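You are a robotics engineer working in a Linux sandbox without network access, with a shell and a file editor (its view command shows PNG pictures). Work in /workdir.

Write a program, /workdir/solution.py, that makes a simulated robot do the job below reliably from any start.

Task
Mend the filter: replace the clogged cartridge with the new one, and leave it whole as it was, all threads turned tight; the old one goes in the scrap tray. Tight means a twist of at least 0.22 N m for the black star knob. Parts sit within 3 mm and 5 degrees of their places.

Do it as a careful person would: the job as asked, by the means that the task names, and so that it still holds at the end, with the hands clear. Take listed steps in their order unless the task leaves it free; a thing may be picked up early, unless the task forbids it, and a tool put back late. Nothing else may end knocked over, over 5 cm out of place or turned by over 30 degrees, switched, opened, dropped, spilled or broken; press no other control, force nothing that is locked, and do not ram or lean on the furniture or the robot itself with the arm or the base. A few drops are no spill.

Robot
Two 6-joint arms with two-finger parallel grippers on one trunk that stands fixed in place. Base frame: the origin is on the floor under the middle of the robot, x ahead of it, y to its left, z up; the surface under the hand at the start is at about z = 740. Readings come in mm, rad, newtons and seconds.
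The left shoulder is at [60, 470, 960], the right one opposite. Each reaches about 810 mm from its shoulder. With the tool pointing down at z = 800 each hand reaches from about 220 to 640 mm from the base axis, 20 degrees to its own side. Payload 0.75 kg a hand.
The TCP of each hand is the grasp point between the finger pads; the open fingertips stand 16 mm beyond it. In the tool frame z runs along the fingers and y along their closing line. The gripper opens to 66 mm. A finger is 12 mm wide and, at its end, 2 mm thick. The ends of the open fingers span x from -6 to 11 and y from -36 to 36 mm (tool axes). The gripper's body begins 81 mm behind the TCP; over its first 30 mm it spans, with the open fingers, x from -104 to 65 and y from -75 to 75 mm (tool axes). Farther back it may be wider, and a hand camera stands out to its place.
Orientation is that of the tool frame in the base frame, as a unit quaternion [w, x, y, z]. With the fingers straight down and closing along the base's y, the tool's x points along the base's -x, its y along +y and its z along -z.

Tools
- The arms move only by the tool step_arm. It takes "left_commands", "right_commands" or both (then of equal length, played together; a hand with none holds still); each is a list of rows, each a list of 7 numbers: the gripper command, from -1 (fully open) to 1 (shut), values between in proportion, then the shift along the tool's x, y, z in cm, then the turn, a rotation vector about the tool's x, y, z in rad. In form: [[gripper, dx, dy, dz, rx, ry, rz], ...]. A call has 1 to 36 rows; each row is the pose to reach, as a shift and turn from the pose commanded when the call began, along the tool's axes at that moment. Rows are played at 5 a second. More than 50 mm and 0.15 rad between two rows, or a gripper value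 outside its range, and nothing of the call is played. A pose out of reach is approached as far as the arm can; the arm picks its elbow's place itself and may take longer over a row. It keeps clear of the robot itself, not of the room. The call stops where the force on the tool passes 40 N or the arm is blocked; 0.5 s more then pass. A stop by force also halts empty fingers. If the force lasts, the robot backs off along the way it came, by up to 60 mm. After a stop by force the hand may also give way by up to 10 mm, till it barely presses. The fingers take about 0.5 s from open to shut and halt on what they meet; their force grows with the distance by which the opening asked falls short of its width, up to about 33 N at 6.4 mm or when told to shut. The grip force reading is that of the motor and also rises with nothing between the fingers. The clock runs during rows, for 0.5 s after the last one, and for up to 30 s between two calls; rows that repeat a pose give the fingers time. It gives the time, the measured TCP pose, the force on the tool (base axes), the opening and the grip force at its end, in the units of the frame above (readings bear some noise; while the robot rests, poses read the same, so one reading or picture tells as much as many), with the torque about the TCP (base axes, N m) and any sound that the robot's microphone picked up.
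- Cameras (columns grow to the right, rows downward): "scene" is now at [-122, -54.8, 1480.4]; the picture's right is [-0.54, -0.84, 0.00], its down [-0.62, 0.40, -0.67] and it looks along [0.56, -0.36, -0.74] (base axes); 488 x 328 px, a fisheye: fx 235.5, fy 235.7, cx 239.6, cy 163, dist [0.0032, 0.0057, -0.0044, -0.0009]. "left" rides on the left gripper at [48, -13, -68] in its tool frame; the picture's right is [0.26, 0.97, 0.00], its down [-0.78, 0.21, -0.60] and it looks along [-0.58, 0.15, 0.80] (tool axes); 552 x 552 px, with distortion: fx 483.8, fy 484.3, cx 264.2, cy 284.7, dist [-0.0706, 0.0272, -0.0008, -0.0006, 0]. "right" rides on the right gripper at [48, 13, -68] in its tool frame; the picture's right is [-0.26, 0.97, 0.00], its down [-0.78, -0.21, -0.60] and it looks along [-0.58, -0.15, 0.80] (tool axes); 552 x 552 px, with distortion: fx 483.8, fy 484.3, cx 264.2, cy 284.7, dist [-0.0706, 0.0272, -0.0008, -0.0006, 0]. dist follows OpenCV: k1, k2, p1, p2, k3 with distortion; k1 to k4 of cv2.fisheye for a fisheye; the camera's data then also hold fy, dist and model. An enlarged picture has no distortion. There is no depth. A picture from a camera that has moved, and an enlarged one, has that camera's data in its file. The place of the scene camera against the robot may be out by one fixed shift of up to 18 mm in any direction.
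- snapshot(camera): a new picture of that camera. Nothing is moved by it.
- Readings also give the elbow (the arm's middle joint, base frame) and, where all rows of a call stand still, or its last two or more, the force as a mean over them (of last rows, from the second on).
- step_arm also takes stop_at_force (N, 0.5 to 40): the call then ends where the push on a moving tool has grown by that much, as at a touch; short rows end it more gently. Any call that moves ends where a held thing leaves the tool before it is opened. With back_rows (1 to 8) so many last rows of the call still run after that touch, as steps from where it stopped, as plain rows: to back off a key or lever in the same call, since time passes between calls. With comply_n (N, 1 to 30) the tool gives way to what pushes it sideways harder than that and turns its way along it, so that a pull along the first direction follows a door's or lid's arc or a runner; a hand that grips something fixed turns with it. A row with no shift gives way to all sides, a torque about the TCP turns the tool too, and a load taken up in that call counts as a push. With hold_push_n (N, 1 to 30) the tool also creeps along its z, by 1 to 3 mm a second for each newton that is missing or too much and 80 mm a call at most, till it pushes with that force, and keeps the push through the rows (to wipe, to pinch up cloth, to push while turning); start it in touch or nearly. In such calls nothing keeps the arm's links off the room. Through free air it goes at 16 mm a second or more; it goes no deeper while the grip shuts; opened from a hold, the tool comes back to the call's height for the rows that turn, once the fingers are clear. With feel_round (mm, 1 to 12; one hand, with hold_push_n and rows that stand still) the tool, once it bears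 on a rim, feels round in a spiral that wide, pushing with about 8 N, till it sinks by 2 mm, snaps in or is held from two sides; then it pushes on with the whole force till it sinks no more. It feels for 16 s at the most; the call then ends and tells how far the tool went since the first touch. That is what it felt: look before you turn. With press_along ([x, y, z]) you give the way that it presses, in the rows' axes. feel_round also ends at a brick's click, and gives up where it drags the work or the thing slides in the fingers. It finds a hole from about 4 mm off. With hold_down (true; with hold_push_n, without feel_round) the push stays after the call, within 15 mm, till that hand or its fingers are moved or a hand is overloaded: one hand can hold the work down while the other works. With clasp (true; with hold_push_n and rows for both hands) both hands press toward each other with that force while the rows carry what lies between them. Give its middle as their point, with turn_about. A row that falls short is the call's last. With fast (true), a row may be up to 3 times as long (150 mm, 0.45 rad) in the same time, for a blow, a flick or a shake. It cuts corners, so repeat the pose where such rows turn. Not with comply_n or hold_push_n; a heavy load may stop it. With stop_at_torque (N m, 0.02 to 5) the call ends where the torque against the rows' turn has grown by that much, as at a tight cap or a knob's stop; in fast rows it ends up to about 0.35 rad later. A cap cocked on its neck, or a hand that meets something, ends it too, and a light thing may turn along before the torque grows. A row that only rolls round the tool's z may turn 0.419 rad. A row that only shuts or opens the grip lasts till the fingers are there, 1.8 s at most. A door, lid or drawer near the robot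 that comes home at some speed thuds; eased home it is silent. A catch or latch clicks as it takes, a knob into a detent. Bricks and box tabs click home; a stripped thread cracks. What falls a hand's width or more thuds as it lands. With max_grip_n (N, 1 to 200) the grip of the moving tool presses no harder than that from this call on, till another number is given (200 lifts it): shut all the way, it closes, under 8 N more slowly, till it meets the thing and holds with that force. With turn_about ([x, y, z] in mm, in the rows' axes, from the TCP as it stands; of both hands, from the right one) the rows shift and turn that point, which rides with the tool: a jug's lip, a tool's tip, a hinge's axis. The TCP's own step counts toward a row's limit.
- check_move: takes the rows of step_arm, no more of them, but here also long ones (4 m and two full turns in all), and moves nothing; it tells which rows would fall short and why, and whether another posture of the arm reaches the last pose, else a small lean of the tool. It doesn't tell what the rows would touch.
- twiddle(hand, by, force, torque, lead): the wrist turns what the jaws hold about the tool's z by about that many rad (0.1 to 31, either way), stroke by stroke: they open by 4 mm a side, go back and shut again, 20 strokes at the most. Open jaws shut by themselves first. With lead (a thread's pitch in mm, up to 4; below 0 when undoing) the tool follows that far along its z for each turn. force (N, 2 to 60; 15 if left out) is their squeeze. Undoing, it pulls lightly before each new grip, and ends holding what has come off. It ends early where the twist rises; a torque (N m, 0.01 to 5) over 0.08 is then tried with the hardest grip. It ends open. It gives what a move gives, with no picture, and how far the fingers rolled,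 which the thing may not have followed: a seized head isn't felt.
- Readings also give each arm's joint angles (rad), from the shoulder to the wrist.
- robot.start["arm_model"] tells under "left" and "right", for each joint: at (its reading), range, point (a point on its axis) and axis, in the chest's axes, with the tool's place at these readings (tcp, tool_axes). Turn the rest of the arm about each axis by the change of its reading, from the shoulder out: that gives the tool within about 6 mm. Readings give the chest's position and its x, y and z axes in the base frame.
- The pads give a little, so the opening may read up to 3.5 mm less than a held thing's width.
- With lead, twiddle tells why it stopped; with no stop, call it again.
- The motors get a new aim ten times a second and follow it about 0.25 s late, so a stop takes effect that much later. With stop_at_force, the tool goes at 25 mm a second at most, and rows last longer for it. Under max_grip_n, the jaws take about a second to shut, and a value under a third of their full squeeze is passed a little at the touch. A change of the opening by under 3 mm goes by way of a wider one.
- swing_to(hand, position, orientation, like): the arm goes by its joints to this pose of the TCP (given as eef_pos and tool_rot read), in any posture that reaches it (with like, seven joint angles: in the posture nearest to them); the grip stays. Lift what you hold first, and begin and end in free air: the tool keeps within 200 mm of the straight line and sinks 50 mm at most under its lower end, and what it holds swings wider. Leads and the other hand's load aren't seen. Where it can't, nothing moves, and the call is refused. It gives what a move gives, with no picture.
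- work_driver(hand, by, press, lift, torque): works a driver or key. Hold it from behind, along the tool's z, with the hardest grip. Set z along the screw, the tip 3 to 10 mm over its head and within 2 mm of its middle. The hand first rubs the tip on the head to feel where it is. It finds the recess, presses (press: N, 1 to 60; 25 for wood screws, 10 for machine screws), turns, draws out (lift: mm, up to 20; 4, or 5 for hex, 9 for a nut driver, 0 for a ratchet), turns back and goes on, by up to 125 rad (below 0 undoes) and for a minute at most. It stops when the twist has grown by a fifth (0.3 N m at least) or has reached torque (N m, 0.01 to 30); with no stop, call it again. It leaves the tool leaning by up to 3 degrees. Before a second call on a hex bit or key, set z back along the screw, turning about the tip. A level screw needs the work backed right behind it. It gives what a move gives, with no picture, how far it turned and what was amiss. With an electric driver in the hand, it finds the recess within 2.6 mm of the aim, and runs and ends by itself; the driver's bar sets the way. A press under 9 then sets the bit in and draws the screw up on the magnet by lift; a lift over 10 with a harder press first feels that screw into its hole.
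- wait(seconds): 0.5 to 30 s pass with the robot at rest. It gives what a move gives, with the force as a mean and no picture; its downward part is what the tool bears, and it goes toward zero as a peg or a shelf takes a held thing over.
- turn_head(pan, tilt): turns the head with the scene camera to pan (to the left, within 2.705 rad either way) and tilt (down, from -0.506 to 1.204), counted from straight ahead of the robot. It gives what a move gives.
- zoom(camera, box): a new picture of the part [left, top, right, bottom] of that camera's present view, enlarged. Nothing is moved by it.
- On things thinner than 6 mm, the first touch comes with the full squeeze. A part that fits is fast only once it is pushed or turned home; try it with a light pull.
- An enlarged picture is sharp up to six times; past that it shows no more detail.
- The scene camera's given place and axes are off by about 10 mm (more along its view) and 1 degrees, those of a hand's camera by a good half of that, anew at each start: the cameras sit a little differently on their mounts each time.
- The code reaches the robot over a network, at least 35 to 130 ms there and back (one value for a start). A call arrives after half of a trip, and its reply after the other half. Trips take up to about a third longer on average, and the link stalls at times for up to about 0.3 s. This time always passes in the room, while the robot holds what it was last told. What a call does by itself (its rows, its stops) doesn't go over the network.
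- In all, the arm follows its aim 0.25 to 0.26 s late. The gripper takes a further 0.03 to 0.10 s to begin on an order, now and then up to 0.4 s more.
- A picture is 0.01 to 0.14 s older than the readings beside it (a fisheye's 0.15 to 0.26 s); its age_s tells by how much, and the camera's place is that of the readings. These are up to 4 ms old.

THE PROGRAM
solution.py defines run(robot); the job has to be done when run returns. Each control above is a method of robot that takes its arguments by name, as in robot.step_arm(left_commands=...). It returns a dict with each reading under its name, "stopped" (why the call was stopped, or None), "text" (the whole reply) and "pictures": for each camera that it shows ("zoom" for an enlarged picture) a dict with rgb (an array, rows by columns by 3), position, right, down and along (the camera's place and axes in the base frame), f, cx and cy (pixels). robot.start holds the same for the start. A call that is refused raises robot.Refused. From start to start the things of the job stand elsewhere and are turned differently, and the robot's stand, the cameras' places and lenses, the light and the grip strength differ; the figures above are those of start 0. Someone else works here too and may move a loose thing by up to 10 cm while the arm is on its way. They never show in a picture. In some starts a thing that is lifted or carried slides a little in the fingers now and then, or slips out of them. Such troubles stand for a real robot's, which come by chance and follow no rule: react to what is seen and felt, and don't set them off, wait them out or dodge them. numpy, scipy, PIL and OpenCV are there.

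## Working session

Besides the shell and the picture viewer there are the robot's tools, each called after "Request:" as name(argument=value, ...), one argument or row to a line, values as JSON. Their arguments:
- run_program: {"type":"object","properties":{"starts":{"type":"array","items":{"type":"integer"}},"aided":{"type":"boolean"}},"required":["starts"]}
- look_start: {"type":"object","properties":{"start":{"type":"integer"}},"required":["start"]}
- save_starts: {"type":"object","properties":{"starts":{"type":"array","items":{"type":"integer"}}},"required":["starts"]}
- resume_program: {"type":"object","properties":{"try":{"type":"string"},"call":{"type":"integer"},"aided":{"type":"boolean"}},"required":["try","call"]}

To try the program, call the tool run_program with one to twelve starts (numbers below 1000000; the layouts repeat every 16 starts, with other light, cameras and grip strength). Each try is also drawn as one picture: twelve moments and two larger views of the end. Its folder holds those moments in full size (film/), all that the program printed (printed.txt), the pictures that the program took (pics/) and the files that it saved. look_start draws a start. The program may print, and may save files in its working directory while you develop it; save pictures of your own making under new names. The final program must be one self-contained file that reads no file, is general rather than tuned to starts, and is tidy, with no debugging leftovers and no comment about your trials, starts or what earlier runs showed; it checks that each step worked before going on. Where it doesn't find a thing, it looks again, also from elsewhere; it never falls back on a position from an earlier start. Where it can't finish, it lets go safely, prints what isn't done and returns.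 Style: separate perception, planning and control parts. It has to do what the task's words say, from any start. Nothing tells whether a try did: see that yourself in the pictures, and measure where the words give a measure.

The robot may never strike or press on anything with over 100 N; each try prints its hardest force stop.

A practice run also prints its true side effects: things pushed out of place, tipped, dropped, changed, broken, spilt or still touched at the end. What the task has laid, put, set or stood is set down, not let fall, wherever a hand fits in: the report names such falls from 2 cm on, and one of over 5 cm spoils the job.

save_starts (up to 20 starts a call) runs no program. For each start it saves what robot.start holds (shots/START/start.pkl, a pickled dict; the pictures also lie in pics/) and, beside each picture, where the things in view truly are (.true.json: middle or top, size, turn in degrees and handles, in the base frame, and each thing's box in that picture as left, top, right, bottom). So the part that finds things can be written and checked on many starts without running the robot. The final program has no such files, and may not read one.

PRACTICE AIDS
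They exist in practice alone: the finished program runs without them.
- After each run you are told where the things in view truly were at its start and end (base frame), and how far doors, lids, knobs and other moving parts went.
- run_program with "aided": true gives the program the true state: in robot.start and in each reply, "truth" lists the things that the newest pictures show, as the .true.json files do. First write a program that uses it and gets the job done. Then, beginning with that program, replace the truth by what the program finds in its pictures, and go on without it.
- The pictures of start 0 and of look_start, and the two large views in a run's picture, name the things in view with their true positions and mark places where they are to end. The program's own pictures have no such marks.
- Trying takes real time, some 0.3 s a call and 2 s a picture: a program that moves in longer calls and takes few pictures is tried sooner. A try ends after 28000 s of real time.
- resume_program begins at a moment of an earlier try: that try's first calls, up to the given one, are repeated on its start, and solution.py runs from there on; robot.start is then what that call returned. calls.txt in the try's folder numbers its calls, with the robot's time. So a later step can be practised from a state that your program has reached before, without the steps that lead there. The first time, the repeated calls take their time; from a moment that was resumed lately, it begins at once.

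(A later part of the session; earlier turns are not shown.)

```bash
cd /workdir && cat src/a_geom.py src/b_shapes.py
```

```text
"""Replace the cartridge of the rinse filter and close the filter again.

Lengths are in mm, angles in rad, and poses are 4 x 4 matrices in the base frame.
"""
import cv2
import numpy as np
from numpy.linalg import inv, norm
from scipy.linalg import cho_factor, cho_solve
from scipy.spatial.transform import Rotation

# =====================================================================================
# Geometry
# =====================================================================================

DEG = np.pi / 180
UP = np.array([0.0, 0.0, 1.0])
TABLE = 740.0


def pose(position=(0, 0, 0), rotation=None):
    matrix = np.eye(4)
    matrix[:3, 3] = position
    if rotation is not None:
        matrix[:3, :3] = rotation
    return matrix


def turn(rotvec):
    return Rotation.from_rotvec(rotvec).as_matrix()


def rotvec_of(rotation):
    return Rotation.from_matrix(rotation).as_rotvec()


def shift(x=0.0, y=0.0, z=0.0):
    return pose((x, y, z))


def spin(angle):
    return pose(rotation=turn(UP * angle))


def twist(vector):
    """Pose made of a shift and a rotation vector."""
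    return pose(vector[:3], turn(vector[3:]))


def untwist(matrix):
    return np.r_[matrix[:3, 3], rotvec_of(matrix[:3, :3])]


def apply(matrix, points):
    return np.asarray(points) @ matrix[:3, :3].T + matrix[:3, 3]


def gap(goal, start):
    """Shift and turn, along the base's axes, that lead from start to goal."""
    return np.r_[goal[:3, 3] - start[:3, 3], rotvec_of(goal[:3, :3] @ start[:3, :3].T)]


def nudged(start, step):
    """Inverse of gap."""
    return pose(start[:3, 3] + step[:3], turn(step[3:]) @ start[:3, :3])


def between(start, goal, count):
    step = gap(goal, start)
    return [nudged(start, step * (i + 1) / count) for i in range(count)]


def skew(v):
    return np.array([[0, -v[2], v[1]], [v[2], 0, -v[0]], [-v[1], v[0], 0]])


def adjoint(matrix):
    """Carries small twists from the frame of the pose to the frame that it is given in."""
    rotation = matrix[:3, :3]
    return np.block([[rotation, skew(matrix[:3, 3]) @ rotation], [np.zeros((3, 3)), rotation]])


def spread(*sigmas):
    """Covariance of a twist from three shifts (mm) and three turns (degrees)."""
    return np.diag((np.array(sigmas, float) * [1, 1, 1, DEG, DEG, DEG]) ** 2)


def unit(vector):
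    return vector / np.maximum(norm(vector, axis=-1, keepdims=True), 1e-9)


def wrap(angle, period=2 * np.pi):
    return (angle + period / 2) % period - period / 2


def heading(angle):
    return np.array([np.cos(angle), np.sin(angle), 0.0])


def yaw_of(matrix):
    return np.arctan2(matrix[1, 0] - matrix[0, 1], matrix[0, 0] + matrix[1, 1])


def tilt_of(matrix):
    return np.arccos(np.clip(matrix[2, 2], -1, 1))


def hand_pose(position, yaw, pitch=0.0):
    """Fingers down, the camera facing along yaw; with pitch the fingers point ahead."""
    return pose(position, turn(UP * yaw) @ turn([0, np.pi - pitch, 0]))


def facing(hand):
    """The yaw of hand_pose."""
    return np.arctan2(-hand[0, 1], hand[1, 1])


# =====================================================================================
# Perception: models of the parts
# =====================================================================================


def line(start, end, count):
    """A curve is an array of rows: a point and its tangent."""
    start, end = np.array(start, float), np.array(end, float)
    points = start + (np.arange(count)[:, None] + 0.5) / count * (end - start)
    return np.c_[points, np.tile(unit(end - start), (count, 1))]


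def ring(radius, z, count, x=0.0, y=0.0):
    angle = np.arange(count) * 2 * np.pi / count
    cos, sin, one = np.cos(angle), np.sin(angle), np.ones(count)
    return np.c_[x + radius * cos, y + radius * sin, z * one, -sin, cos, 0 * one]


def frame(half_x, half_y, z, pitch=5.0):
    corners = [(-half_x, -half_y, z), (half_x, -half_y, z), (half_x, half_y, z), (-half_x, half_y, z)]
    return np.vstack([line(a, b, int(norm(np.subtract(a, b)) / pitch))
                      for a, b in zip(corners, corners[1:] + corners[:1])])


class Shape:
    """The edges that a thing shows, and the boxes and upright drums that hide what lies behind it.

    A box is (low corner, high corner); a drum is (x, y, radius, bottom, top, number of points
    on each of its side outlines).
    """

    def __init__(self, curves=(), boxes=(), drums=()):
        self.curves = np.vstack([np.zeros((0, 6)), *curves])
        self.boxes = np.reshape(boxes, (-1, 2, 3)).astype(float)
        self.drums = np.reshape(drums, (-1, 6)).astype(float)

    def __add__(self, other):
        return Shape([self.curves, other.curves], np.r_[self.boxes, other.boxes], np.r_[self.drums, other.drums])

    def at(self, x=0.0, y=0.0, z=0.0):
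        return Shape([self.curves + [x, y, z, 0, 0, 0]], self.boxes + [x, y, z], self.drums + [x, y, 0, z, z, 0])

    def bulk(self):
        """The same solids without any edges."""
        return Shape((), self.boxes, self.drums * [1, 1, 1, 1, 1, 0])

    def outline(self, eye):
        curves = [self.curves]
        for x, y, radius, bottom, top, count in self.drums[self.drums[:, 5] > 0]:
            towards = np.arctan2(eye[1] - y, eye[0] - x)
            aside = np.arccos(min(radius / max(np.hypot(eye[0] - x, eye[1] - y), 1e-6), 1.0))
            for side in (-1, 1):
                foot = [x, y, 0] + radius * heading(towards + side * aside)
                curves.append(line(*[foot + UP * (bottom + 1), foot + UP * (top - 1)][::side], int(count)))
        return np.vstack(curves)

    def hides(self, points, eye, slack=0.4):
        rays = points - eye
        rays[np.abs(rays) < 1e-9] = 1e-9
        spans = []
        for low, high in self.boxes:
            a, b = (low + slack - eye) / rays, (high - slack - eye) / rays
            spans.append((np.minimum(a, b).max(1), np.maximum(a, b).min(1)))
        for x, y, radius, bottom, top, _ in self.drums:
            offset = eye[:2] - (x, y)
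            square, middle = (rays[:, :2] ** 2).sum(1), -rays[:, :2] @ offset
            half = np.sqrt(np.maximum(middle ** 2 - square * (offset @ offset - (radius - slack) ** 2), 0))
            a, b = (bottom + slack - eye[2]) / rays[:, 2], (top - slack - eye[2]) / rays[:, 2]
            spans.append((np.maximum((middle - half) / square, np.minimum(a, b)),
                          np.minimum((middle + half) / square, np.maximum(a, b))))
        hidden = np.zeros(len(points), bool)
        for enter, leave in spans:
            hidden |= (enter < leave) & (enter < 1) & (leave > 0)
        return hidden


# Each part's frame lies in the middle of its foot. The filter's long side runs along its y.
FLANGE_Z = 70.0
STUD_Y = 58.0
HOOD_PLATE = 8.0
KNOB_Z = FLANGE_Z + HOOD_PLATE

HOUSING = Shape(
    [frame(54.6, 84.9, 7.2), frame(54.6, 84.9, 0.0), frame(39.2, 73.0, 69.8), frame(39.2, 73.0, 59.8),
     *(ring(5.3, 8.1, 8, x, y) for x in (-46.1, 46.1) for y in (-76.2, 76.2))],
    [((-54.6, -84.9, 0), (54.6, 84.9, 7.2)), ((-39.2, -73, 59.8), (39.2, 73, 69.8)), ((-14, -78, 26), (14, 78, 54))],
    [(0, 0, 37.1, 8, 59, 6)])
HOOD = Shape(
    [frame(35.3, 70.3, 8.0), ring(31.5, 8.0, 30), ring(10.0, 86.0, 20)],
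    [((-35.3, -70.3, 0), (35.3, 70.3, 8))],
    [(0, 0, 31.5, 9, 57, 10), (0, 0, 22.0, 56, 64, 0), (0, 0, 11.8, 66, 85, 5)])
KNOB = Shape([ring(9.2, 23.2, 20), ring(4.1, 23.2, 10)], (), [(0, 0, 20.0, 9, 23, 0), (0, 0, 9.0, 0, 9, 0)])


def finger_outline(width):
    """Edges of both fingers in the tool frame, as the hand's camera sees them."""
    curves = []
    for side in (-1, 1):
        corners = np.array([(13.8, 13.45, -10), (8.7, 1.86, 16), (8.7, 0, 16), (-1.1, -0.1, 16), (-17.9, 4.6, -30)])
        a, b, c, d, e = (corners + [0, width / 2, 0]) * [1, side, 1]
        curves += [line(*ends[::side], count) for ends, count in (((a, b), 20), ((c, d), 8), ((d, e), 25))]
    return np.vstack(curves)


def finger_hull(width, side):
    """Points whose convex hull holds one finger."""
    corners = np.array([(8.7, 0, 16), (8.7, 1.9, 16), (-1.1, 0, 16), (-1.1, 1.9, 16), (19, 25, -35), (19, 45, -40),
                        (19, 3, -35), (-21.5, 5.5, -40), (-21.5, 40, -40)])
    return (corners + [0, width / 2, 0]) * [1, side, 1]
```

```bash
cd /workdir && cat src/c_vision.py
```

```text
# =====================================================================================
# Perception: pictures, and fitting models to them
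# =====================================================================================


class Picture:
    """One camera picture with its lens; camera is the camera's pose as well as it is known."""

    def __init__(self, data):
        self.rgb = data["rgb"]
        self.size = np.array(self.rgb.shape[1::-1])
        self.focal = np.array([data["f"], data.get("fy", data["f"])], float)
        self.centre = np.array([data["cx"], data["cy"]], float)
        self.lens = np.array(data.get("dist", np.zeros(5)), float)
        self.fisheye = data.get("model") == "fisheye"
        self.camera = pose(data["position"], turn(rotvec_of(np.c_[data["right"], data["down"], data["along"]])))
        self.tones = cv2.GaussianBlur(np.sqrt(self.rgb.astype(np.float32) / 255 + 0.004), (0, 0), 0.8)
        self.covered = np.zeros(self.rgb.shape[:2], bool)
        self._nearness = None

    def project(self, points):
        """Pixels of points that are given in the camera's frame."""
        k = self.lens
        if self.fisheye:
            angle = np.arctan2(norm(points[..., :2], axis=-1), points[..., 2])[..., None]
            flat = unit(points[..., :2]) * angle * np.polyval([*k[::-1], 1], angle ** 2)
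        else:
            flat = np.clip(points[..., :2] / np.maximum(points[..., 2:], 1e-3), -20, 20)
            r2 = np.minimum((flat ** 2).sum(-1, keepdims=True), 1.5)
            skewed = np.array([k[3], k[2]])
            flat = flat * (1 + k[0] * r2 + k[1] * r2 ** 2 + 2 * (flat @ skewed)[..., None]) + r2 * skewed
        return flat * self.focal + self.centre

    def pixels_of(self, points):
        return self.project(apply(inv(self.camera), points))

    def rays(self, pixels):
        """Directions, in the base frame, in which the pixels look."""
        matrix = np.array([[self.focal[0], 0, self.centre[0]], [0, self.focal[1], self.centre[1]], [0, 0, 1]])
        undistort = cv2.fisheye.undistortPoints if self.fisheye else cv2.undistortPoints
        flat = undistort(np.array(pixels, float).reshape(-1, 1, 2), matrix, self.lens)[:, 0]
        return unit(np.c_[flat, np.ones(len(flat))]) @ self.camera[:3, :3].T

    def on_level(self, pixels, z):
        """Where the rays of the pixels meet the level z."""
        rays = self.rays(pixels)
        return self.camera[:3, 3] + rays * ((z - self.camera[2, 3]) / rays[:, 2])[:, None]

    def shows(self, pixels, border=4):
        inside = ((pixels > border) & (pixels < self.size - 1 - border)).all(-1)
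        column, row = np.moveaxis(np.clip(pixels, 0, self.size - 1).astype(int), -1, 0)
        return inside & ~self.covered[row, column]

    def sample(self, pixels, image=None):
        return cv2.remap(self.tones if image is None else image, pixels.astype(np.float32), None,
                         cv2.INTER_LINEAR, borderMode=cv2.BORDER_REPLICATE)

    def cover_fingers(self, mount, width):
        mask = np.zeros(self.rgb.shape[:2], np.uint8)
        for side in (-1, 1):
            hull = apply(inv(mount), finger_hull(width, side))
            hull = hull[hull[:, 2] > 3]
            flat = hull[:, :2] / hull[:, 2:] * self.focal + self.centre
            cv2.fillConvexPoly(mask, cv2.convexHull(flat.astype(np.int32)), 1)
        self.covered = cv2.dilate(mask, np.ones((13, 13), np.uint8)) > 0

    def trace(self, curves, placed):
        """Pixels and normals of curves whose frame has the pose `placed` in the camera's frame."""
        pixels = self.project(apply(placed, curves[:, :3]))
        along = unit(self.project(apply(placed, curves[:, :3] + 0.1 * curves[:, 3:])) - pixels)
        return pixels, np.c_[along[:, 1], -along[:, 0]]

    def seek_edges(self, pixels, normals, reach, rising=False):
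        """Offset along each normal to the likeliest edge, and whether there is one."""
        steps = np.arange(-reach - 1, reach + 1.01, 0.5)
        spots = pixels[:, None] + normals[:, None] * steps[:, None]
        along = (normals[:, ::-1] * [-1, 1])[:, None]
        profile = sum(self.sample(spots + along * aside) for aside in (-1.5, 0, 1.5)) / 3
        slope = profile[:, 2:] - profile[:, :-2]
        strength = norm(slope, axis=2)
        if rising:
            strength *= slope.sum(2) > 0
        before, here, after = strength[:, :-2], strength[:, 1:-1], strength[:, 2:]
        steps = steps[2:-2]
        merit = np.minimum(here, 0.06) ** 0.7 * (1 + here) * np.exp(-(steps / reach) ** 2)
        merit *= (here >= before) & (here > after)
        best = np.arange(len(pixels)), merit.argmax(1)
        bend = np.minimum(before[best] - 2 * here[best] + after[best], -1e-9)
        offsets = steps[best[1]] + 0.25 * np.clip((before[best] - after[best]) / bend, -1, 1)
        return offsets, (merit[best] > 0) & (here[best] > 0.012)

    def nearness(self):
        """For twelve directions, how near each pixel is to an edge; clutter counts for less."""
        if self._nearness is None:
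            dx, dy = (cv2.Sobel(self.tones, cv2.CV_32F, *order) * 500 for order in ((1, 0), (0, 1)))
            channel = (dx ** 2 + dy ** 2).argmax(2)[..., None]
            dx, dy = (np.take_along_axis(d, channel, 2)[..., 0] for d in (dx, dy))
            edges = cv2.Canny(dx.astype(np.int16), dy.astype(np.int16), 35, 60, L2gradient=True) > 0
            edges &= ~self.covered
            direction = np.arctan2(dy, dx)
            maps = []
            for angle in np.arange(12) * np.pi / 12:
                apart = ~(edges & (np.abs(np.cos(direction - angle)) > 0.97))
                near = np.exp(-cv2.distanceTransform(apart.astype(np.uint8), cv2.DIST_L2, 3) ** 2 / 18)
                maps.append(np.pad(near - 0.6 * cv2.blur(near, (41, 41)), 1))
            self._nearness = np.array(maps)
        return self._nearness

    def match(self, pixels, normals, shifts):
        """How well the outline lies on edges at each of the shifts."""
        direction = np.round(np.arctan2(normals[:, 1], normals[:, 0]) * 12 / np.pi).astype(int) % 12
        spots = np.clip(np.round(pixels + shifts[:, None]).astype(int) + 1, 0, self.size + 1)
        return self.nearness()[direction, spots[..., 1], spots[..., 0]].mean(1)


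class Fit:
    """A shape's pose in the camera's frame, with what speaks for it."""

    def __init__(self, placed, share=0.0, count=0, information=None, surprise=0.0):
        self.placed = placed
        self.share = share
        self.count = count
        self.information = np.zeros((6, 6)) if information is None else information
        self.surprise = surprise

    def merit(self):
        return self.share * min(self.count / 30, 1) - 0.004 * self.surprise


def visible_edges(picture, shape, placed, others):
    """Edges of the shape that the picture should show; others are (shape, pose in the camera's frame)."""
    eye = inv(placed)[:3, 3]
    curves = shape.outline(eye)
    pixels, normals = picture.trace(curves, placed)
    seen = picture.shows(pixels) & ~shape.hides(curves[:, :3], eye)
    for other, where in others:
        seen &= ~other.hides(apply(inv(where) @ placed, curves[:, :3]), inv(where)[:3, 3], slack=-0.8)
    return curves[seen], pixels[seen], normals[seen]


def pixel_rates(picture, curves, placed):
    """Change of each pixel with each part of a twist of the shape: (points, 2, 6)."""
    pixels = picture.project(apply(placed, curves[:, :3]))
    return np.stack([(picture.project(apply(placed @ twist(step), curves[:, :3])) - pixels) / step.sum()
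                     for step in np.diag([0.01] * 3 + [1e-4] * 3)], axis=2)


def refine(picture, shape, placed, expected, doubt, others=(), reaches=(8, 6, 4, 3, 2)):
    """Draw the shape onto the nearest edges; doubt is the covariance of its expected pose."""
    prior = inv(doubt)
    fit = Fit(placed)
    for reach in reaches:
        curves, pixels, normals = visible_edges(picture, shape, placed, others)
        if len(curves) < 8:
            return Fit(placed)
        offsets, found = picture.seek_edges(pixels, normals, reach)
        rates = np.einsum("nij,ni->nj", pixel_rates(picture, curves, placed), normals)
        away = untwist(inv(expected) @ placed)
        step = np.zeros(6)
        for scale in np.maximum([reach / 2, reach / 4, 0, 0], 0.6):
            weights = found / (1 + ((offsets - rates @ step) / scale) ** 2)
            information = rates.T @ (weights[:, None] * rates)
            step = np.linalg.solve(information + prior, rates.T @ (weights * offsets) - prior @ away)
        placed = placed @ twist(step)
        share = np.mean(found & (np.abs(offsets - rates @ step) < 0.9))
        fit = Fit(placed, share, len(curves), information, (away + step) @ prior @ (away + step))
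    return fit


def search(picture, shape, expected, doubt, others=(), tries=4):
    """Find the shape within about three sigmas of its expected pose."""
    curves, pixels, normals = visible_edges(picture, shape, expected, others)
    if len(curves) < 8:
        return Fit(expected)
    # The twists that shift the outline in the picture are tried on a grid, the others at random.
    rates = pixel_rates(picture, curves, expected)
    mean_rate = rates.mean(0)
    wander = mean_rate @ doubt @ mean_rate.T + 1e-3 * np.eye(2)
    gain = doubt @ mean_rate.T @ inv(wander)
    rest = doubt - gain @ mean_rate @ doubt
    half = np.minimum(3.3 * np.sqrt(np.diag(wander)), 120) // 3 * 3
    shifts = np.mgrid[-half[0]:half[0] + 1:3, -half[1]:half[1] + 1:3].reshape(2, -1).T
    unlikely = 0.004 * np.einsum("ni,ij,nj->n", shifts, inv(wander), shifts)
    blur = np.sqrt(np.einsum("nij,jk,nik->n", rates, rest, rates).mean())
    draws = np.random.default_rng(0).multivariate_normal(np.zeros(6), rest, int(min(blur ** 2 / 2, 40)),
                                                         check_valid="ignore")
    candidates = []
    for draw in [np.zeros(6), *draws]:
        scores = picture.match(*picture.trace(curves[::1 + len(curves) // 200], expected @ twist(draw)), shifts)
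        best = (scores - unlikely).argmax()
        candidates.append((scores[best] - unlikely[best], draw + gain @ shifts[best]))
    candidates.sort(key=lambda candidate: -candidate[0])
    starts = [expected] + [expected @ twist(step) for _, step in candidates[:tries]]
    return max((refine(picture, shape, start, expected, doubt, others) for start in starts), key=Fit.merit)


def find_mount(views, nominal):
    """The hand camera's pose in the tool frame, from (picture, opening) views of the dark fingers."""
    grid = np.mgrid[-13:13.1:1, -13:13.1:1, -24:24.1:3].reshape(3, -1).T
    contrast = np.zeros(len(grid))
    for picture, width in views:
        curves = finger_outline(width)[::3]
        _, normals = picture.trace(curves, inv(nominal))
        pixels = picture.project(apply(inv(nominal), curves[:, :3]) - grid[:, None])
        rise = (picture.sample(pixels - 4 * normals) - picture.sample(pixels + 4 * normals)).mean(2)
        contrast += np.clip(rise, -0.12, 0.12).mean(1)
    expected = inv(nominal)
    placed = inv(nominal @ pose(grid[contrast.argmax()]))
    prior = inv(adjoint(nominal) @ spread(4, 4, 8, 0.4, 0.4, 0.4) @ adjoint(nominal).T)
    share = 0.0
    for reach in (12, 8, 5, 3, 2):
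        rates, offsets = [], []
        total = 0
        for picture, width in views:
            curves = finger_outline(width)
            pixels, normals = picture.trace(curves, placed)
            offset, found = picture.seek_edges(pixels, -normals, reach, rising=True)
            shown = picture.shows(pixels)
            rates.append(np.einsum("nij,ni->nj", pixel_rates(picture, curves, placed), -normals)[found & shown])
            offsets.append(offset[found & shown])
            total += shown.sum()
        rates, offsets = np.vstack(rates), np.concatenate(offsets)
        away = untwist(inv(expected) @ placed)
        step = np.zeros(6)
        for scale in np.maximum([reach / 2, reach / 4, 0, 0], 0.5):
            weights = 4 / (1 + ((offsets - rates @ step) / scale) ** 2)
            step = np.linalg.solve(rates.T @ (weights[:, None] * rates) + prior,
                                   rates.T @ (weights * offsets) - prior @ away)
        placed = placed @ twist(step)
        share = np.sum(np.abs(offsets - rates @ step) < 1) / total
    return inv(placed), share
```

```bash
cd /workdir && cat src/e_arm.py dbg.py b.sh r.sh lib.sh mont.py m3.py
```

```text
# =====================================================================================
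# Control: one arm
# =====================================================================================

SIDES = {"left": 1, "right": -1}
JOINTS = [0, 1, 3, 4, 5, 6]
OPEN = 66.0
NOMINAL_MOUNT = {"left": pose((47.6, -12.7, -68.3), turn([-0.54397, -0.41916, 1.26430])),
                 "right": pose((47.6, 12.7, -68.3), turn([-0.44883, -0.58271, 1.75925]))}


class Trouble(Exception):
    """A step could not be done."""


class Kinematics:
    def __init__(self, model, chest):
        self.at = np.array(model["at"])[JOINTS]
        self.limits = np.array(model["range"])[JOINTS]
        self.points = np.array(model["point"])[JOINTS] + chest
        self.axes = unit(np.array(model["axis"])[JOINTS])
        self.tool = pose(np.add(model["tcp"], chest), turn(rotvec_of(np.transpose(model["tool_axes"]))))
        self.shoulder = self.points[1]

    def forward(self, angles):
        """The tool's pose, its Jacobian, and a point on each joint."""
        link, axes, points = np.eye(4), [], []
        for axis, point, rotation in zip(self.axes, self.points, turn(self.axes * (angles - self.at)[:, None])):
            axes.append(link[:3, :3] @ axis)
            points.append(apply(link, point))
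            link = link @ pose(point - rotation @ point, rotation)
        tool, axes, points = link @ self.tool, np.array(axes), np.array(points)
        return tool, np.r_[np.cross(axes, tool[:3, 3] - points).T, axes.T], points

    def inverse(self, goal, angles):
        for _ in range(30):
            tool, jacobian, _ = self.forward(angles)
            step = np.linalg.lstsq(jacobian, gap(goal, tool), rcond=1e-7)[0]
            size = np.abs(step).max()
            angles = angles + step * min(1, 0.3 / max(size, 1e-9))
            angles[2] = max(angles[2], 0.3)
            if size < 1e-5:
                break
        return angles


class ErrorField:
    """How the hand's true pose differs from its reading: a Gaussian process over the arm's postures.

    It holds offsets of the joints, of the arm's foot and of the camera, and a small part that
    varies from posture to posture.
    """

    SCALES = np.r_[[0.5 * DEG] * 3, [2.4 * DEG] * 3, [7.0] * 3, [0.25 * DEG] * 2, 0.7 * DEG, [0.5] * 3, [0.3 * DEG] * 3]
    LOCAL = spread(0.45, 0.45, 0.45, 0.14, 0.14, 0.14)
    NOISE = spread(0.12, 0.12, 0.12, 0.05, 0.05, 0.04)

    def __init__(self, kinematics):
        self.kinematics = kinematics
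        self.postures, self.features, self.errors, self.noises = [], [], [], []
        self.factor = self.weights = None

    def _features(self, angles):
        tool, jacobian, _ = self.kinematics.forward(angles)
        foot = adjoint(pose((400, 0, TABLE) - tool[:3, 3]))
        return np.c_[jacobian, foot, np.kron(np.eye(2), tool[:3, :3])] * self.SCALES

    def _kernel(self, postures, features):
        """Covariance between the errors at these postures and those that were observed."""
        apart = ((np.array(postures)[:, None] - np.array(self.postures)) ** 2).sum(2)
        return np.vstack(features) @ np.vstack(self.features).T + np.kron(np.exp(-apart / 0.6), self.LOCAL)

    def observe(self, angles, error, doubt):
        self.postures.append(angles)
        self.features.append(self._features(angles))
        self.errors.append(error)
        self.noises.append(doubt + self.NOISE)
        matrix = self._kernel(self.postures, self.features)
        for i, noise in enumerate(self.noises):
            matrix[6 * i:6 * i + 6, 6 * i:6 * i + 6] += noise
        self.factor = cho_factor(matrix)
        self.weights = cho_solve(self.factor, np.concatenate(self.errors))

    def mean(self, angles):
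        return self._kernel([angles], [self._features(angles)]) @ self.weights if self.errors else np.zeros(6)

    def doubt(self, angles):
        features = self._features(angles)
        doubt = features @ features.T + self.LOCAL + self.NOISE
        if self.errors:
            kernel = self._kernel([angles], [features])
            doubt -= kernel @ cho_solve(self.factor, kernel.T)
        return doubt


class Arm:
    """Moves one hand to true poses, in spite of friction in the joints and errors in the readings.

    A joint only moves once its command leads it by a certain angle, which differs with the
    direction and the load. Paths are commanded with that lead.
    """

    STIFFNESS = np.array([43, 265, 227, 10.4, 37, 10.4]) * 1000

    def __init__(self, robot, name):
        self.robot, self.name, self.side = robot, name, SIDES[name]
        self.kinematics = Kinematics(robot.start["arm_model"][name], np.array(robot.start["chest position"]))
        self.field = ErrorField(self.kinematics)
        self.mount = NOMINAL_MOUNT[name]
        self.opening = OPEN
        self.load = 0.0
        self.read(robot.start)
        self.command = self.reading
        self.in_step = False

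    # ---- state

    def read(self, reply):
        w, x, y, z = reply[self.name + "_tool_rot"]
        self.reading = pose(reply[self.name + "_eef_pos"], Rotation.from_quat([x, y, z, w]).as_matrix())
        self.angles = self.kinematics.inverse(self.reading, np.array(reply[self.name + "_joint angles"])[JOINTS])
        self.width = reply[self.name + "_width"]
        self.force = np.array(reply[self.name + "_ft_force"])
        self.torque = np.array(reply[self.name + "_wrist_torque"])
        self.stopped = reply["stopped"]
        self.reply = reply

    @property
    def pose(self):
        return nudged(self.reading, self.field.mean(self.angles))

    def angles_for(self, goal, near):
        """Joint readings at which the hand truly has this pose."""
        for _ in range(2):
            aim = nudged(goal, -self.field.mean(near))
            near = self.kinematics.inverse(aim, near)
        low, high = self.kinematics.limits.T
        if norm(gap(aim, self.kinematics.forward(near)[0])) > 1 or (near < low).any() or (near > high).any():
            raise Trouble(f"the {self.name} arm cannot reach {np.round(goal[:3, 3])}")
        return near

    def look(self):
        picture = Picture(self.robot.snapshot(camera=self.name)["pictures"][self.name])
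        picture.camera = self.pose @ self.mount
        picture.cover_fingers(self.mount, self.width)
        return picture

    # ---- moving

    def _leads(self, angles, push=0.0):
        """The leads at which the joints begin to move backwards and forwards; push is downward, in N."""
        _, jacobian, points = self.kinematics.forward(angles)
        upper, fore = norm(points[2, :2] - points[1, :2]), norm(points[4, :2] - points[2, :2])
        shoulder = 12.3 + 0.09 * upper + 0.047 * fore
        leads = np.array([[-3.1, -shoulder, -15, -2.8, -4.4, -4.1], [2.5, -3.2, 2.2, 3.7, 5.3, 3.6]]) / 1000
        give = jacobian[2] / self.STIFFNESS
        return leads + give * (self.load - push) + np.outer([-0.4, 0.4], np.abs(give) * self.load)

    def send(self, rows, **options):
        """Command rows of (pose as it would be read, opening)."""
        for first in range(0, len(rows), 36):
            part = rows[first:first + 36]
            steps = [[1 - 2 * opening / OPEN, *(untwist(inv(self.command) @ goal) * [0.1, 0.1, 0.1, 1, 1, 1])]
                     for goal, opening in part]
            self.read(self.robot.step_arm(**{self.name + "_commands": np.round(steps, 5).tolist()}, **options))
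            self.command, self.opening = part[-1]
            if self.stopped:
                self.command, self.in_step = self.reading, False
                return

    def rows_along(self, start, path, openings, push=0.0):
        """Rows that lead the joints from start through the angles of the path."""
        marks = np.array([start, *path])
        ways = np.zeros(6)
        rows = []
        for i, (angles, opening) in enumerate(zip(marks, [self.opening, *openings])):
            ahead = marks[min(i + 1, len(path))] - marks[max(i - 1, 0)]
            ways = np.where(np.abs(ahead) > 4e-4, np.sign(ahead), ways)
            low, high = self._leads(angles, push * i / len(path))
            rows.append(((low + high) / 2 + ways * (high - low) / 2 * (0.8 if i == 0 else 1) + angles, opening))
        rows += [rows[-1], rows[-1], ((low + high) / 2 + angles, opening)]
        result, before = [], self.command
        for angles, opening in rows:
            goal = self.kinematics.forward(angles)[0]
            step = gap(goal, before)
            count = int(max(norm(step[:3]) / 48, norm(step[3:]) / 0.146)) + 1
            result += [(stop, opening) for stop in between(before, goal, count)]
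            before = goal
        return result

    def move(self, *goals, pace=30.0, opening=None, push=0.0, **options):
        """Go along straight lines through the true poses, at most pace mm a row."""
        path, here, angles = [], self.pose, self.angles
        for goal in goals:
            step = gap(goal, here)
            for stop in between(here, goal, int(max(norm(step[:3]) / pace, norm(step[3:]) / 0.125)) + 1):
                angles = self.angles_for(stop, angles)
                path.append(angles)
            here = goal
        openings = [self.opening if opening is None else opening] * len(path)
        self.send(self.rows_along(self.angles, path, openings, push), **options)

    def set_opening(self, opening, **options):
        self.send([(self.command, opening)] * 2, **options)

    def swing(self, goal):
        """Go to a pose in free air by the joints, which also makes the commanded pose known."""
        x, y, z, w = Rotation.from_matrix(goal[:3, :3]).as_quat()
        self.read(self.robot.swing_to(hand=self.name, position=goal[:3, 3].tolist(), orientation=[w, x, y, z]))
        self.command, self.in_step = goal, True

    # ---- learning where the hand truly is

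    def locate(self, picture, shape, where, others=()):
        """Correct the hand's pose by a fixed shape in its picture; others are (shape, pose)."""
        hand = self.pose
        to_shape = adjoint(inv(where) @ pose(hand[:3, 3]))
        view = inv(picture.camera)
        doubt = to_shape @ self.field.doubt(self.angles) @ to_shape.T
        fit = search(picture, shape, view @ where, 2 * doubt, [(other, view @ at) for other, at in others])
        if fit.share < 0.55 or fit.count < 50:
            return fit
        camera = where @ inv(fit.placed)
        noise = inv(to_shape.T @ fit.information @ to_shape + inv(spread(30, 30, 30, 10, 10, 10)))
        self.field.observe(self.angles, gap(camera @ inv(self.mount), self.reading), noise)
        picture.camera = camera
        return fit


import pickle, time
np.set_printoptions(precision=2,suppress=True,linewidth=170)
DD=np.r_[1,1,1,57.3,57.3,57.3]
def overlay(pic,items,name,k=1):
    im=cv2.resize((255*(pic.rgb[:,:,::-1]/255.)**0.7).astype(np.uint8),None,fx=k,fy=k,interpolation=cv2.INTER_CUBIC)
    for shape,where in items:
        others=[(s,inv(pic.camera)@w) for s,w in items if s is not shape]
        for u in visible_edges(pic,shape,inv(pic.camera)@where,others)[1]: cv2.circle(im,tuple(np.round(((u+.5)*k-.5)*16).astype(int)),14,(0,255,255),-1,cv2.LINE_AA,4)
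    cv2.imwrite(name+'.png',im)
def keep(pic,name,**k):
    cv2.imwrite(name+'.png',pic.rgb[:,:,::-1]); d={a:b for a,b in pic.__dict__.items() if a not in('tones','_nearness')}; d.update(k); pickle.dump(d,open(name+'.pkl','wb'))
def unkeep(f):
    d=pickle.load(open(f,'rb')); p=Picture.__new__(Picture); p.__dict__.update(d); p._nearness=None
    p.tones=cv2.GaussianBlur(np.sqrt(p.rgb.astype(np.float32)/255+0.004),(0,0),0.8); return p
def state(a,tag=''):
    P=a.pose; print('%-8s'%tag,a.reply['clock'],P[:3,3],'lean',P[:2,2]*57.3,'yaw %.1f'%(facing(P)*57.3),'F',a.force,'Tz',a.torque[2],'w',a.width,a.stopped or '')
def truth(r,name): return [(t['centre'],t['yaw'],t['tilt'],t['foot_top_z']) for t in r['truth'] if t['name']==name]
def dump(arms,name): pickle.dump([{k:v for k,v in a.__dict__.items() if k not in('robot','reply','field','kinematics')}|{'fd':{k:v for k,v in a.field.__dict__.items() if k!='kinematics'},'kin':a.kinematics.__dict__} for a in arms],open(name,'wb'))
def boot(robot,h):
    F=pose(np.array(truth(robot.start,'filter hood')[0][0])*[1,1,0]+[0,0,740]); A={n:Arm(robot,n) for n in SIDES}
    for n,a in A.items(): a.swing(hand_pose([F[0,3]-20,F[1,3]+a.side*400,920 if n==h else 1000],0,-15*DEG))
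    a=A[h]; V=[]
    for w in(40,66):
        a.set_opening(w); V.append((Picture(robot.snapshot(camera=h)['pictures'][h]),a.width))
    a.mount,sh=find_mount(V,a.mount); print('mount',sh)
    return F,a,A
def resume(robot,f):
    A={}
    for d in pickle.loads(f):
        a=Arm.__new__(Arm); a.robot=robot; a.kinematics=Kinematics.__new__(Kinematics); a.kinematics.__dict__.update(d.pop('kin')); a.field=ErrorField(a.kinematics); a.field.__dict__.update(d.pop('fd')); a.__dict__.update(d); a.read(robot.start); A[a.name]=a
    return A
CLOSED=HOUSING+HOOD.at(z=70)+KNOB.at(y=58,z=78)+KNOB.at(y=-58,z=78)
def loc(a,F,shape,name=None,others=()):
    P=a.pose; p=a.look(); f=a.locate(p,shape,F,others); print('  loc %.2f %d'%(f.share,f.count),gap(a.pose,P)*DD)
    if name: keep(p,name,F=F,hand=a.pose,width=a.width)
    return p
def rollrows(a,seq,**o):
    """seq: (opening, roll, dz) relative to the current command"""
    rows=[[1-2*w/66,0,0,dz/10,0,0,r] for w,r,dz in seq]
    a.read(a.robot.step_arm(**{a.name+'_commands':rows},**o)); w,r,dz=seq[-1]
    a.command=a.command@pose((0,0,dz),turn([0,0,r])); a.opening=w
def tr(r,*names): return [(t['name'][:10],t['centre'],t['yaw'],t['tilt'],t['foot_top_z']) for t in r['truth'] if 'centre' in t and (not names or any(n in t['name'] for n in names))]
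def kp(a,name,**k): keep(a.look(),name,hand=a.pose,width=a.width,mount=a.mount,truth=a.robot.snapshot(camera=a.name)['truth'] if k.pop('t',0) else None,**k)
def pt(a,*names):
    for t in a.reply['truth']:
        if 'centre' in t and (not names or any(n in t['name'] for n in names)): print('     T',t['name'],t['centre'],t['size'],t['yaw'],t['tilt'],t['foot_top_z'])
def xpick(a,G,w,name,force=200):
    a.set_opening(w); a.move(shift(z=25)@G); kp(a,name+'0'); a.move(G,pace=6); a.settle(G,.7); state(a); kp(a,name+'1'); a.set_opening(0,max_grip_n=force); state(a); kp(a,name+'2')
def xput(a,G,w,name,top=935):
    a.move(shift(z=top-a.pose[2,3])@a.pose,shift(z=top-G[2,3])@G,shift(z=15)@G); kp(a,name+'4'); a.move(G,pace=4); state(a); a.set_opening(w); a.move(shift(z=25)@G,pace=8); kp(a,name+'5'); a.move(shift(z=60)@G); kp(a,name+'6'); a.read(a.robot.wait(seconds=.5)); pt(a,'spring','plate','cart'); a.move(shift(z=top-G[2,3])@G)
#!/bin/bash
# library + debug helpers + stdin -> solution.py
cd /workdir; cat src/*.py dbg.py - > solution.py
#!/bin/bash
# like b.sh, with ST = bytes of a dumped state file
cd /workdir; (cat src/*.py dbg.py; python -c "print('ST=',repr(open('$1','rb').read()))"; cat -) > solution.py
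#!/bin/bash
cd /workdir; cat src/*.py dbg.py > lib.py
import cv2,numpy as np,sys,glob
# mont.py out cols size files...
out=sys.argv[1]; cols=int(sys.argv[2]); S=int(sys.argv[3]); fs=sys.argv[4:]
ims=[]
for f in fs:
    im=cv2.imread(f); k=S/max(im.shape[:2]); im=cv2.resize(im,None,fx=k,fy=k,interpolation=cv2.INTER_AREA if k<1 else cv2.INTER_CUBIC)
    c=np.zeros((S,S,3),np.uint8); c[:im.shape[0],:im.shape[1]]=im[:S,:S]
    cv2.putText(c,f.split('/')[-1][:-4],(4,14),0,0.5,(0,255,255),1); ims.append(c)
while len(ims)%cols: ims.append(np.zeros((S,S,3),np.uint8))
cv2.imwrite(out,np.vstack([np.hstack(ims[i:i+cols]) for i in range(0,len(ims),cols)]))
from lib import *
import glob
def tableness(p):
    t=cv2.GaussianBlur(p.tones,(0,0),1.0); s=t.sum(2)
    ch=np.dstack([t[...,1]-t[...,0],t[...,1]-t[...,2]])/s[...,None]
    g=(ch[...,0]>0.03)&(np.abs(ch[...,1])<0.03)&(s>0.9)
    ref=np.median(ch[g],0); br=np.median(s[g])
    d=np.hypot((ch[...,0]-ref[0])/ref[0]/0.4,(ch[...,1]-ref[1])/0.016)
    print(ref*100,br,ch[g].std(0)*100)
    return (d<1)&(s>0.6*br)&(s<1.25*br)
fs=['runs/018_start%d/z'%s for s in(1,3,8,11)]+['runs/013_start2/g3','runs/015_start2/s6','runs/016_start2/p6','runs/014_start2/c0','runs/016_start2/d0','runs/014_start2/d2']+['runs/013_start2/h0','runs/005_start9/'+sorted(glob.glob('runs/005_start9/*.pkl'))[3].split('/')[-1][:-4]][:1]
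ims=[]
for f in fs:
    p=unkeep(f+'.pkl'); m=tableness(p); im=(255*(p.rgb[:,:,::-1]/255)**.7).astype(np.uint8); im[m]=im[m]//2+np.array([0,100,0],np.uint8); ims.append(cv2.resize(im,(380,380),interpolation=cv2.INTER_AREA))
while len(ims)%5: ims.append(ims[0]*0)
cv2.imwrite('tmp/a.png',np.vstack([np.hstack(ims[i:i+5]) for i in range(0,len(ims),5)]))
```

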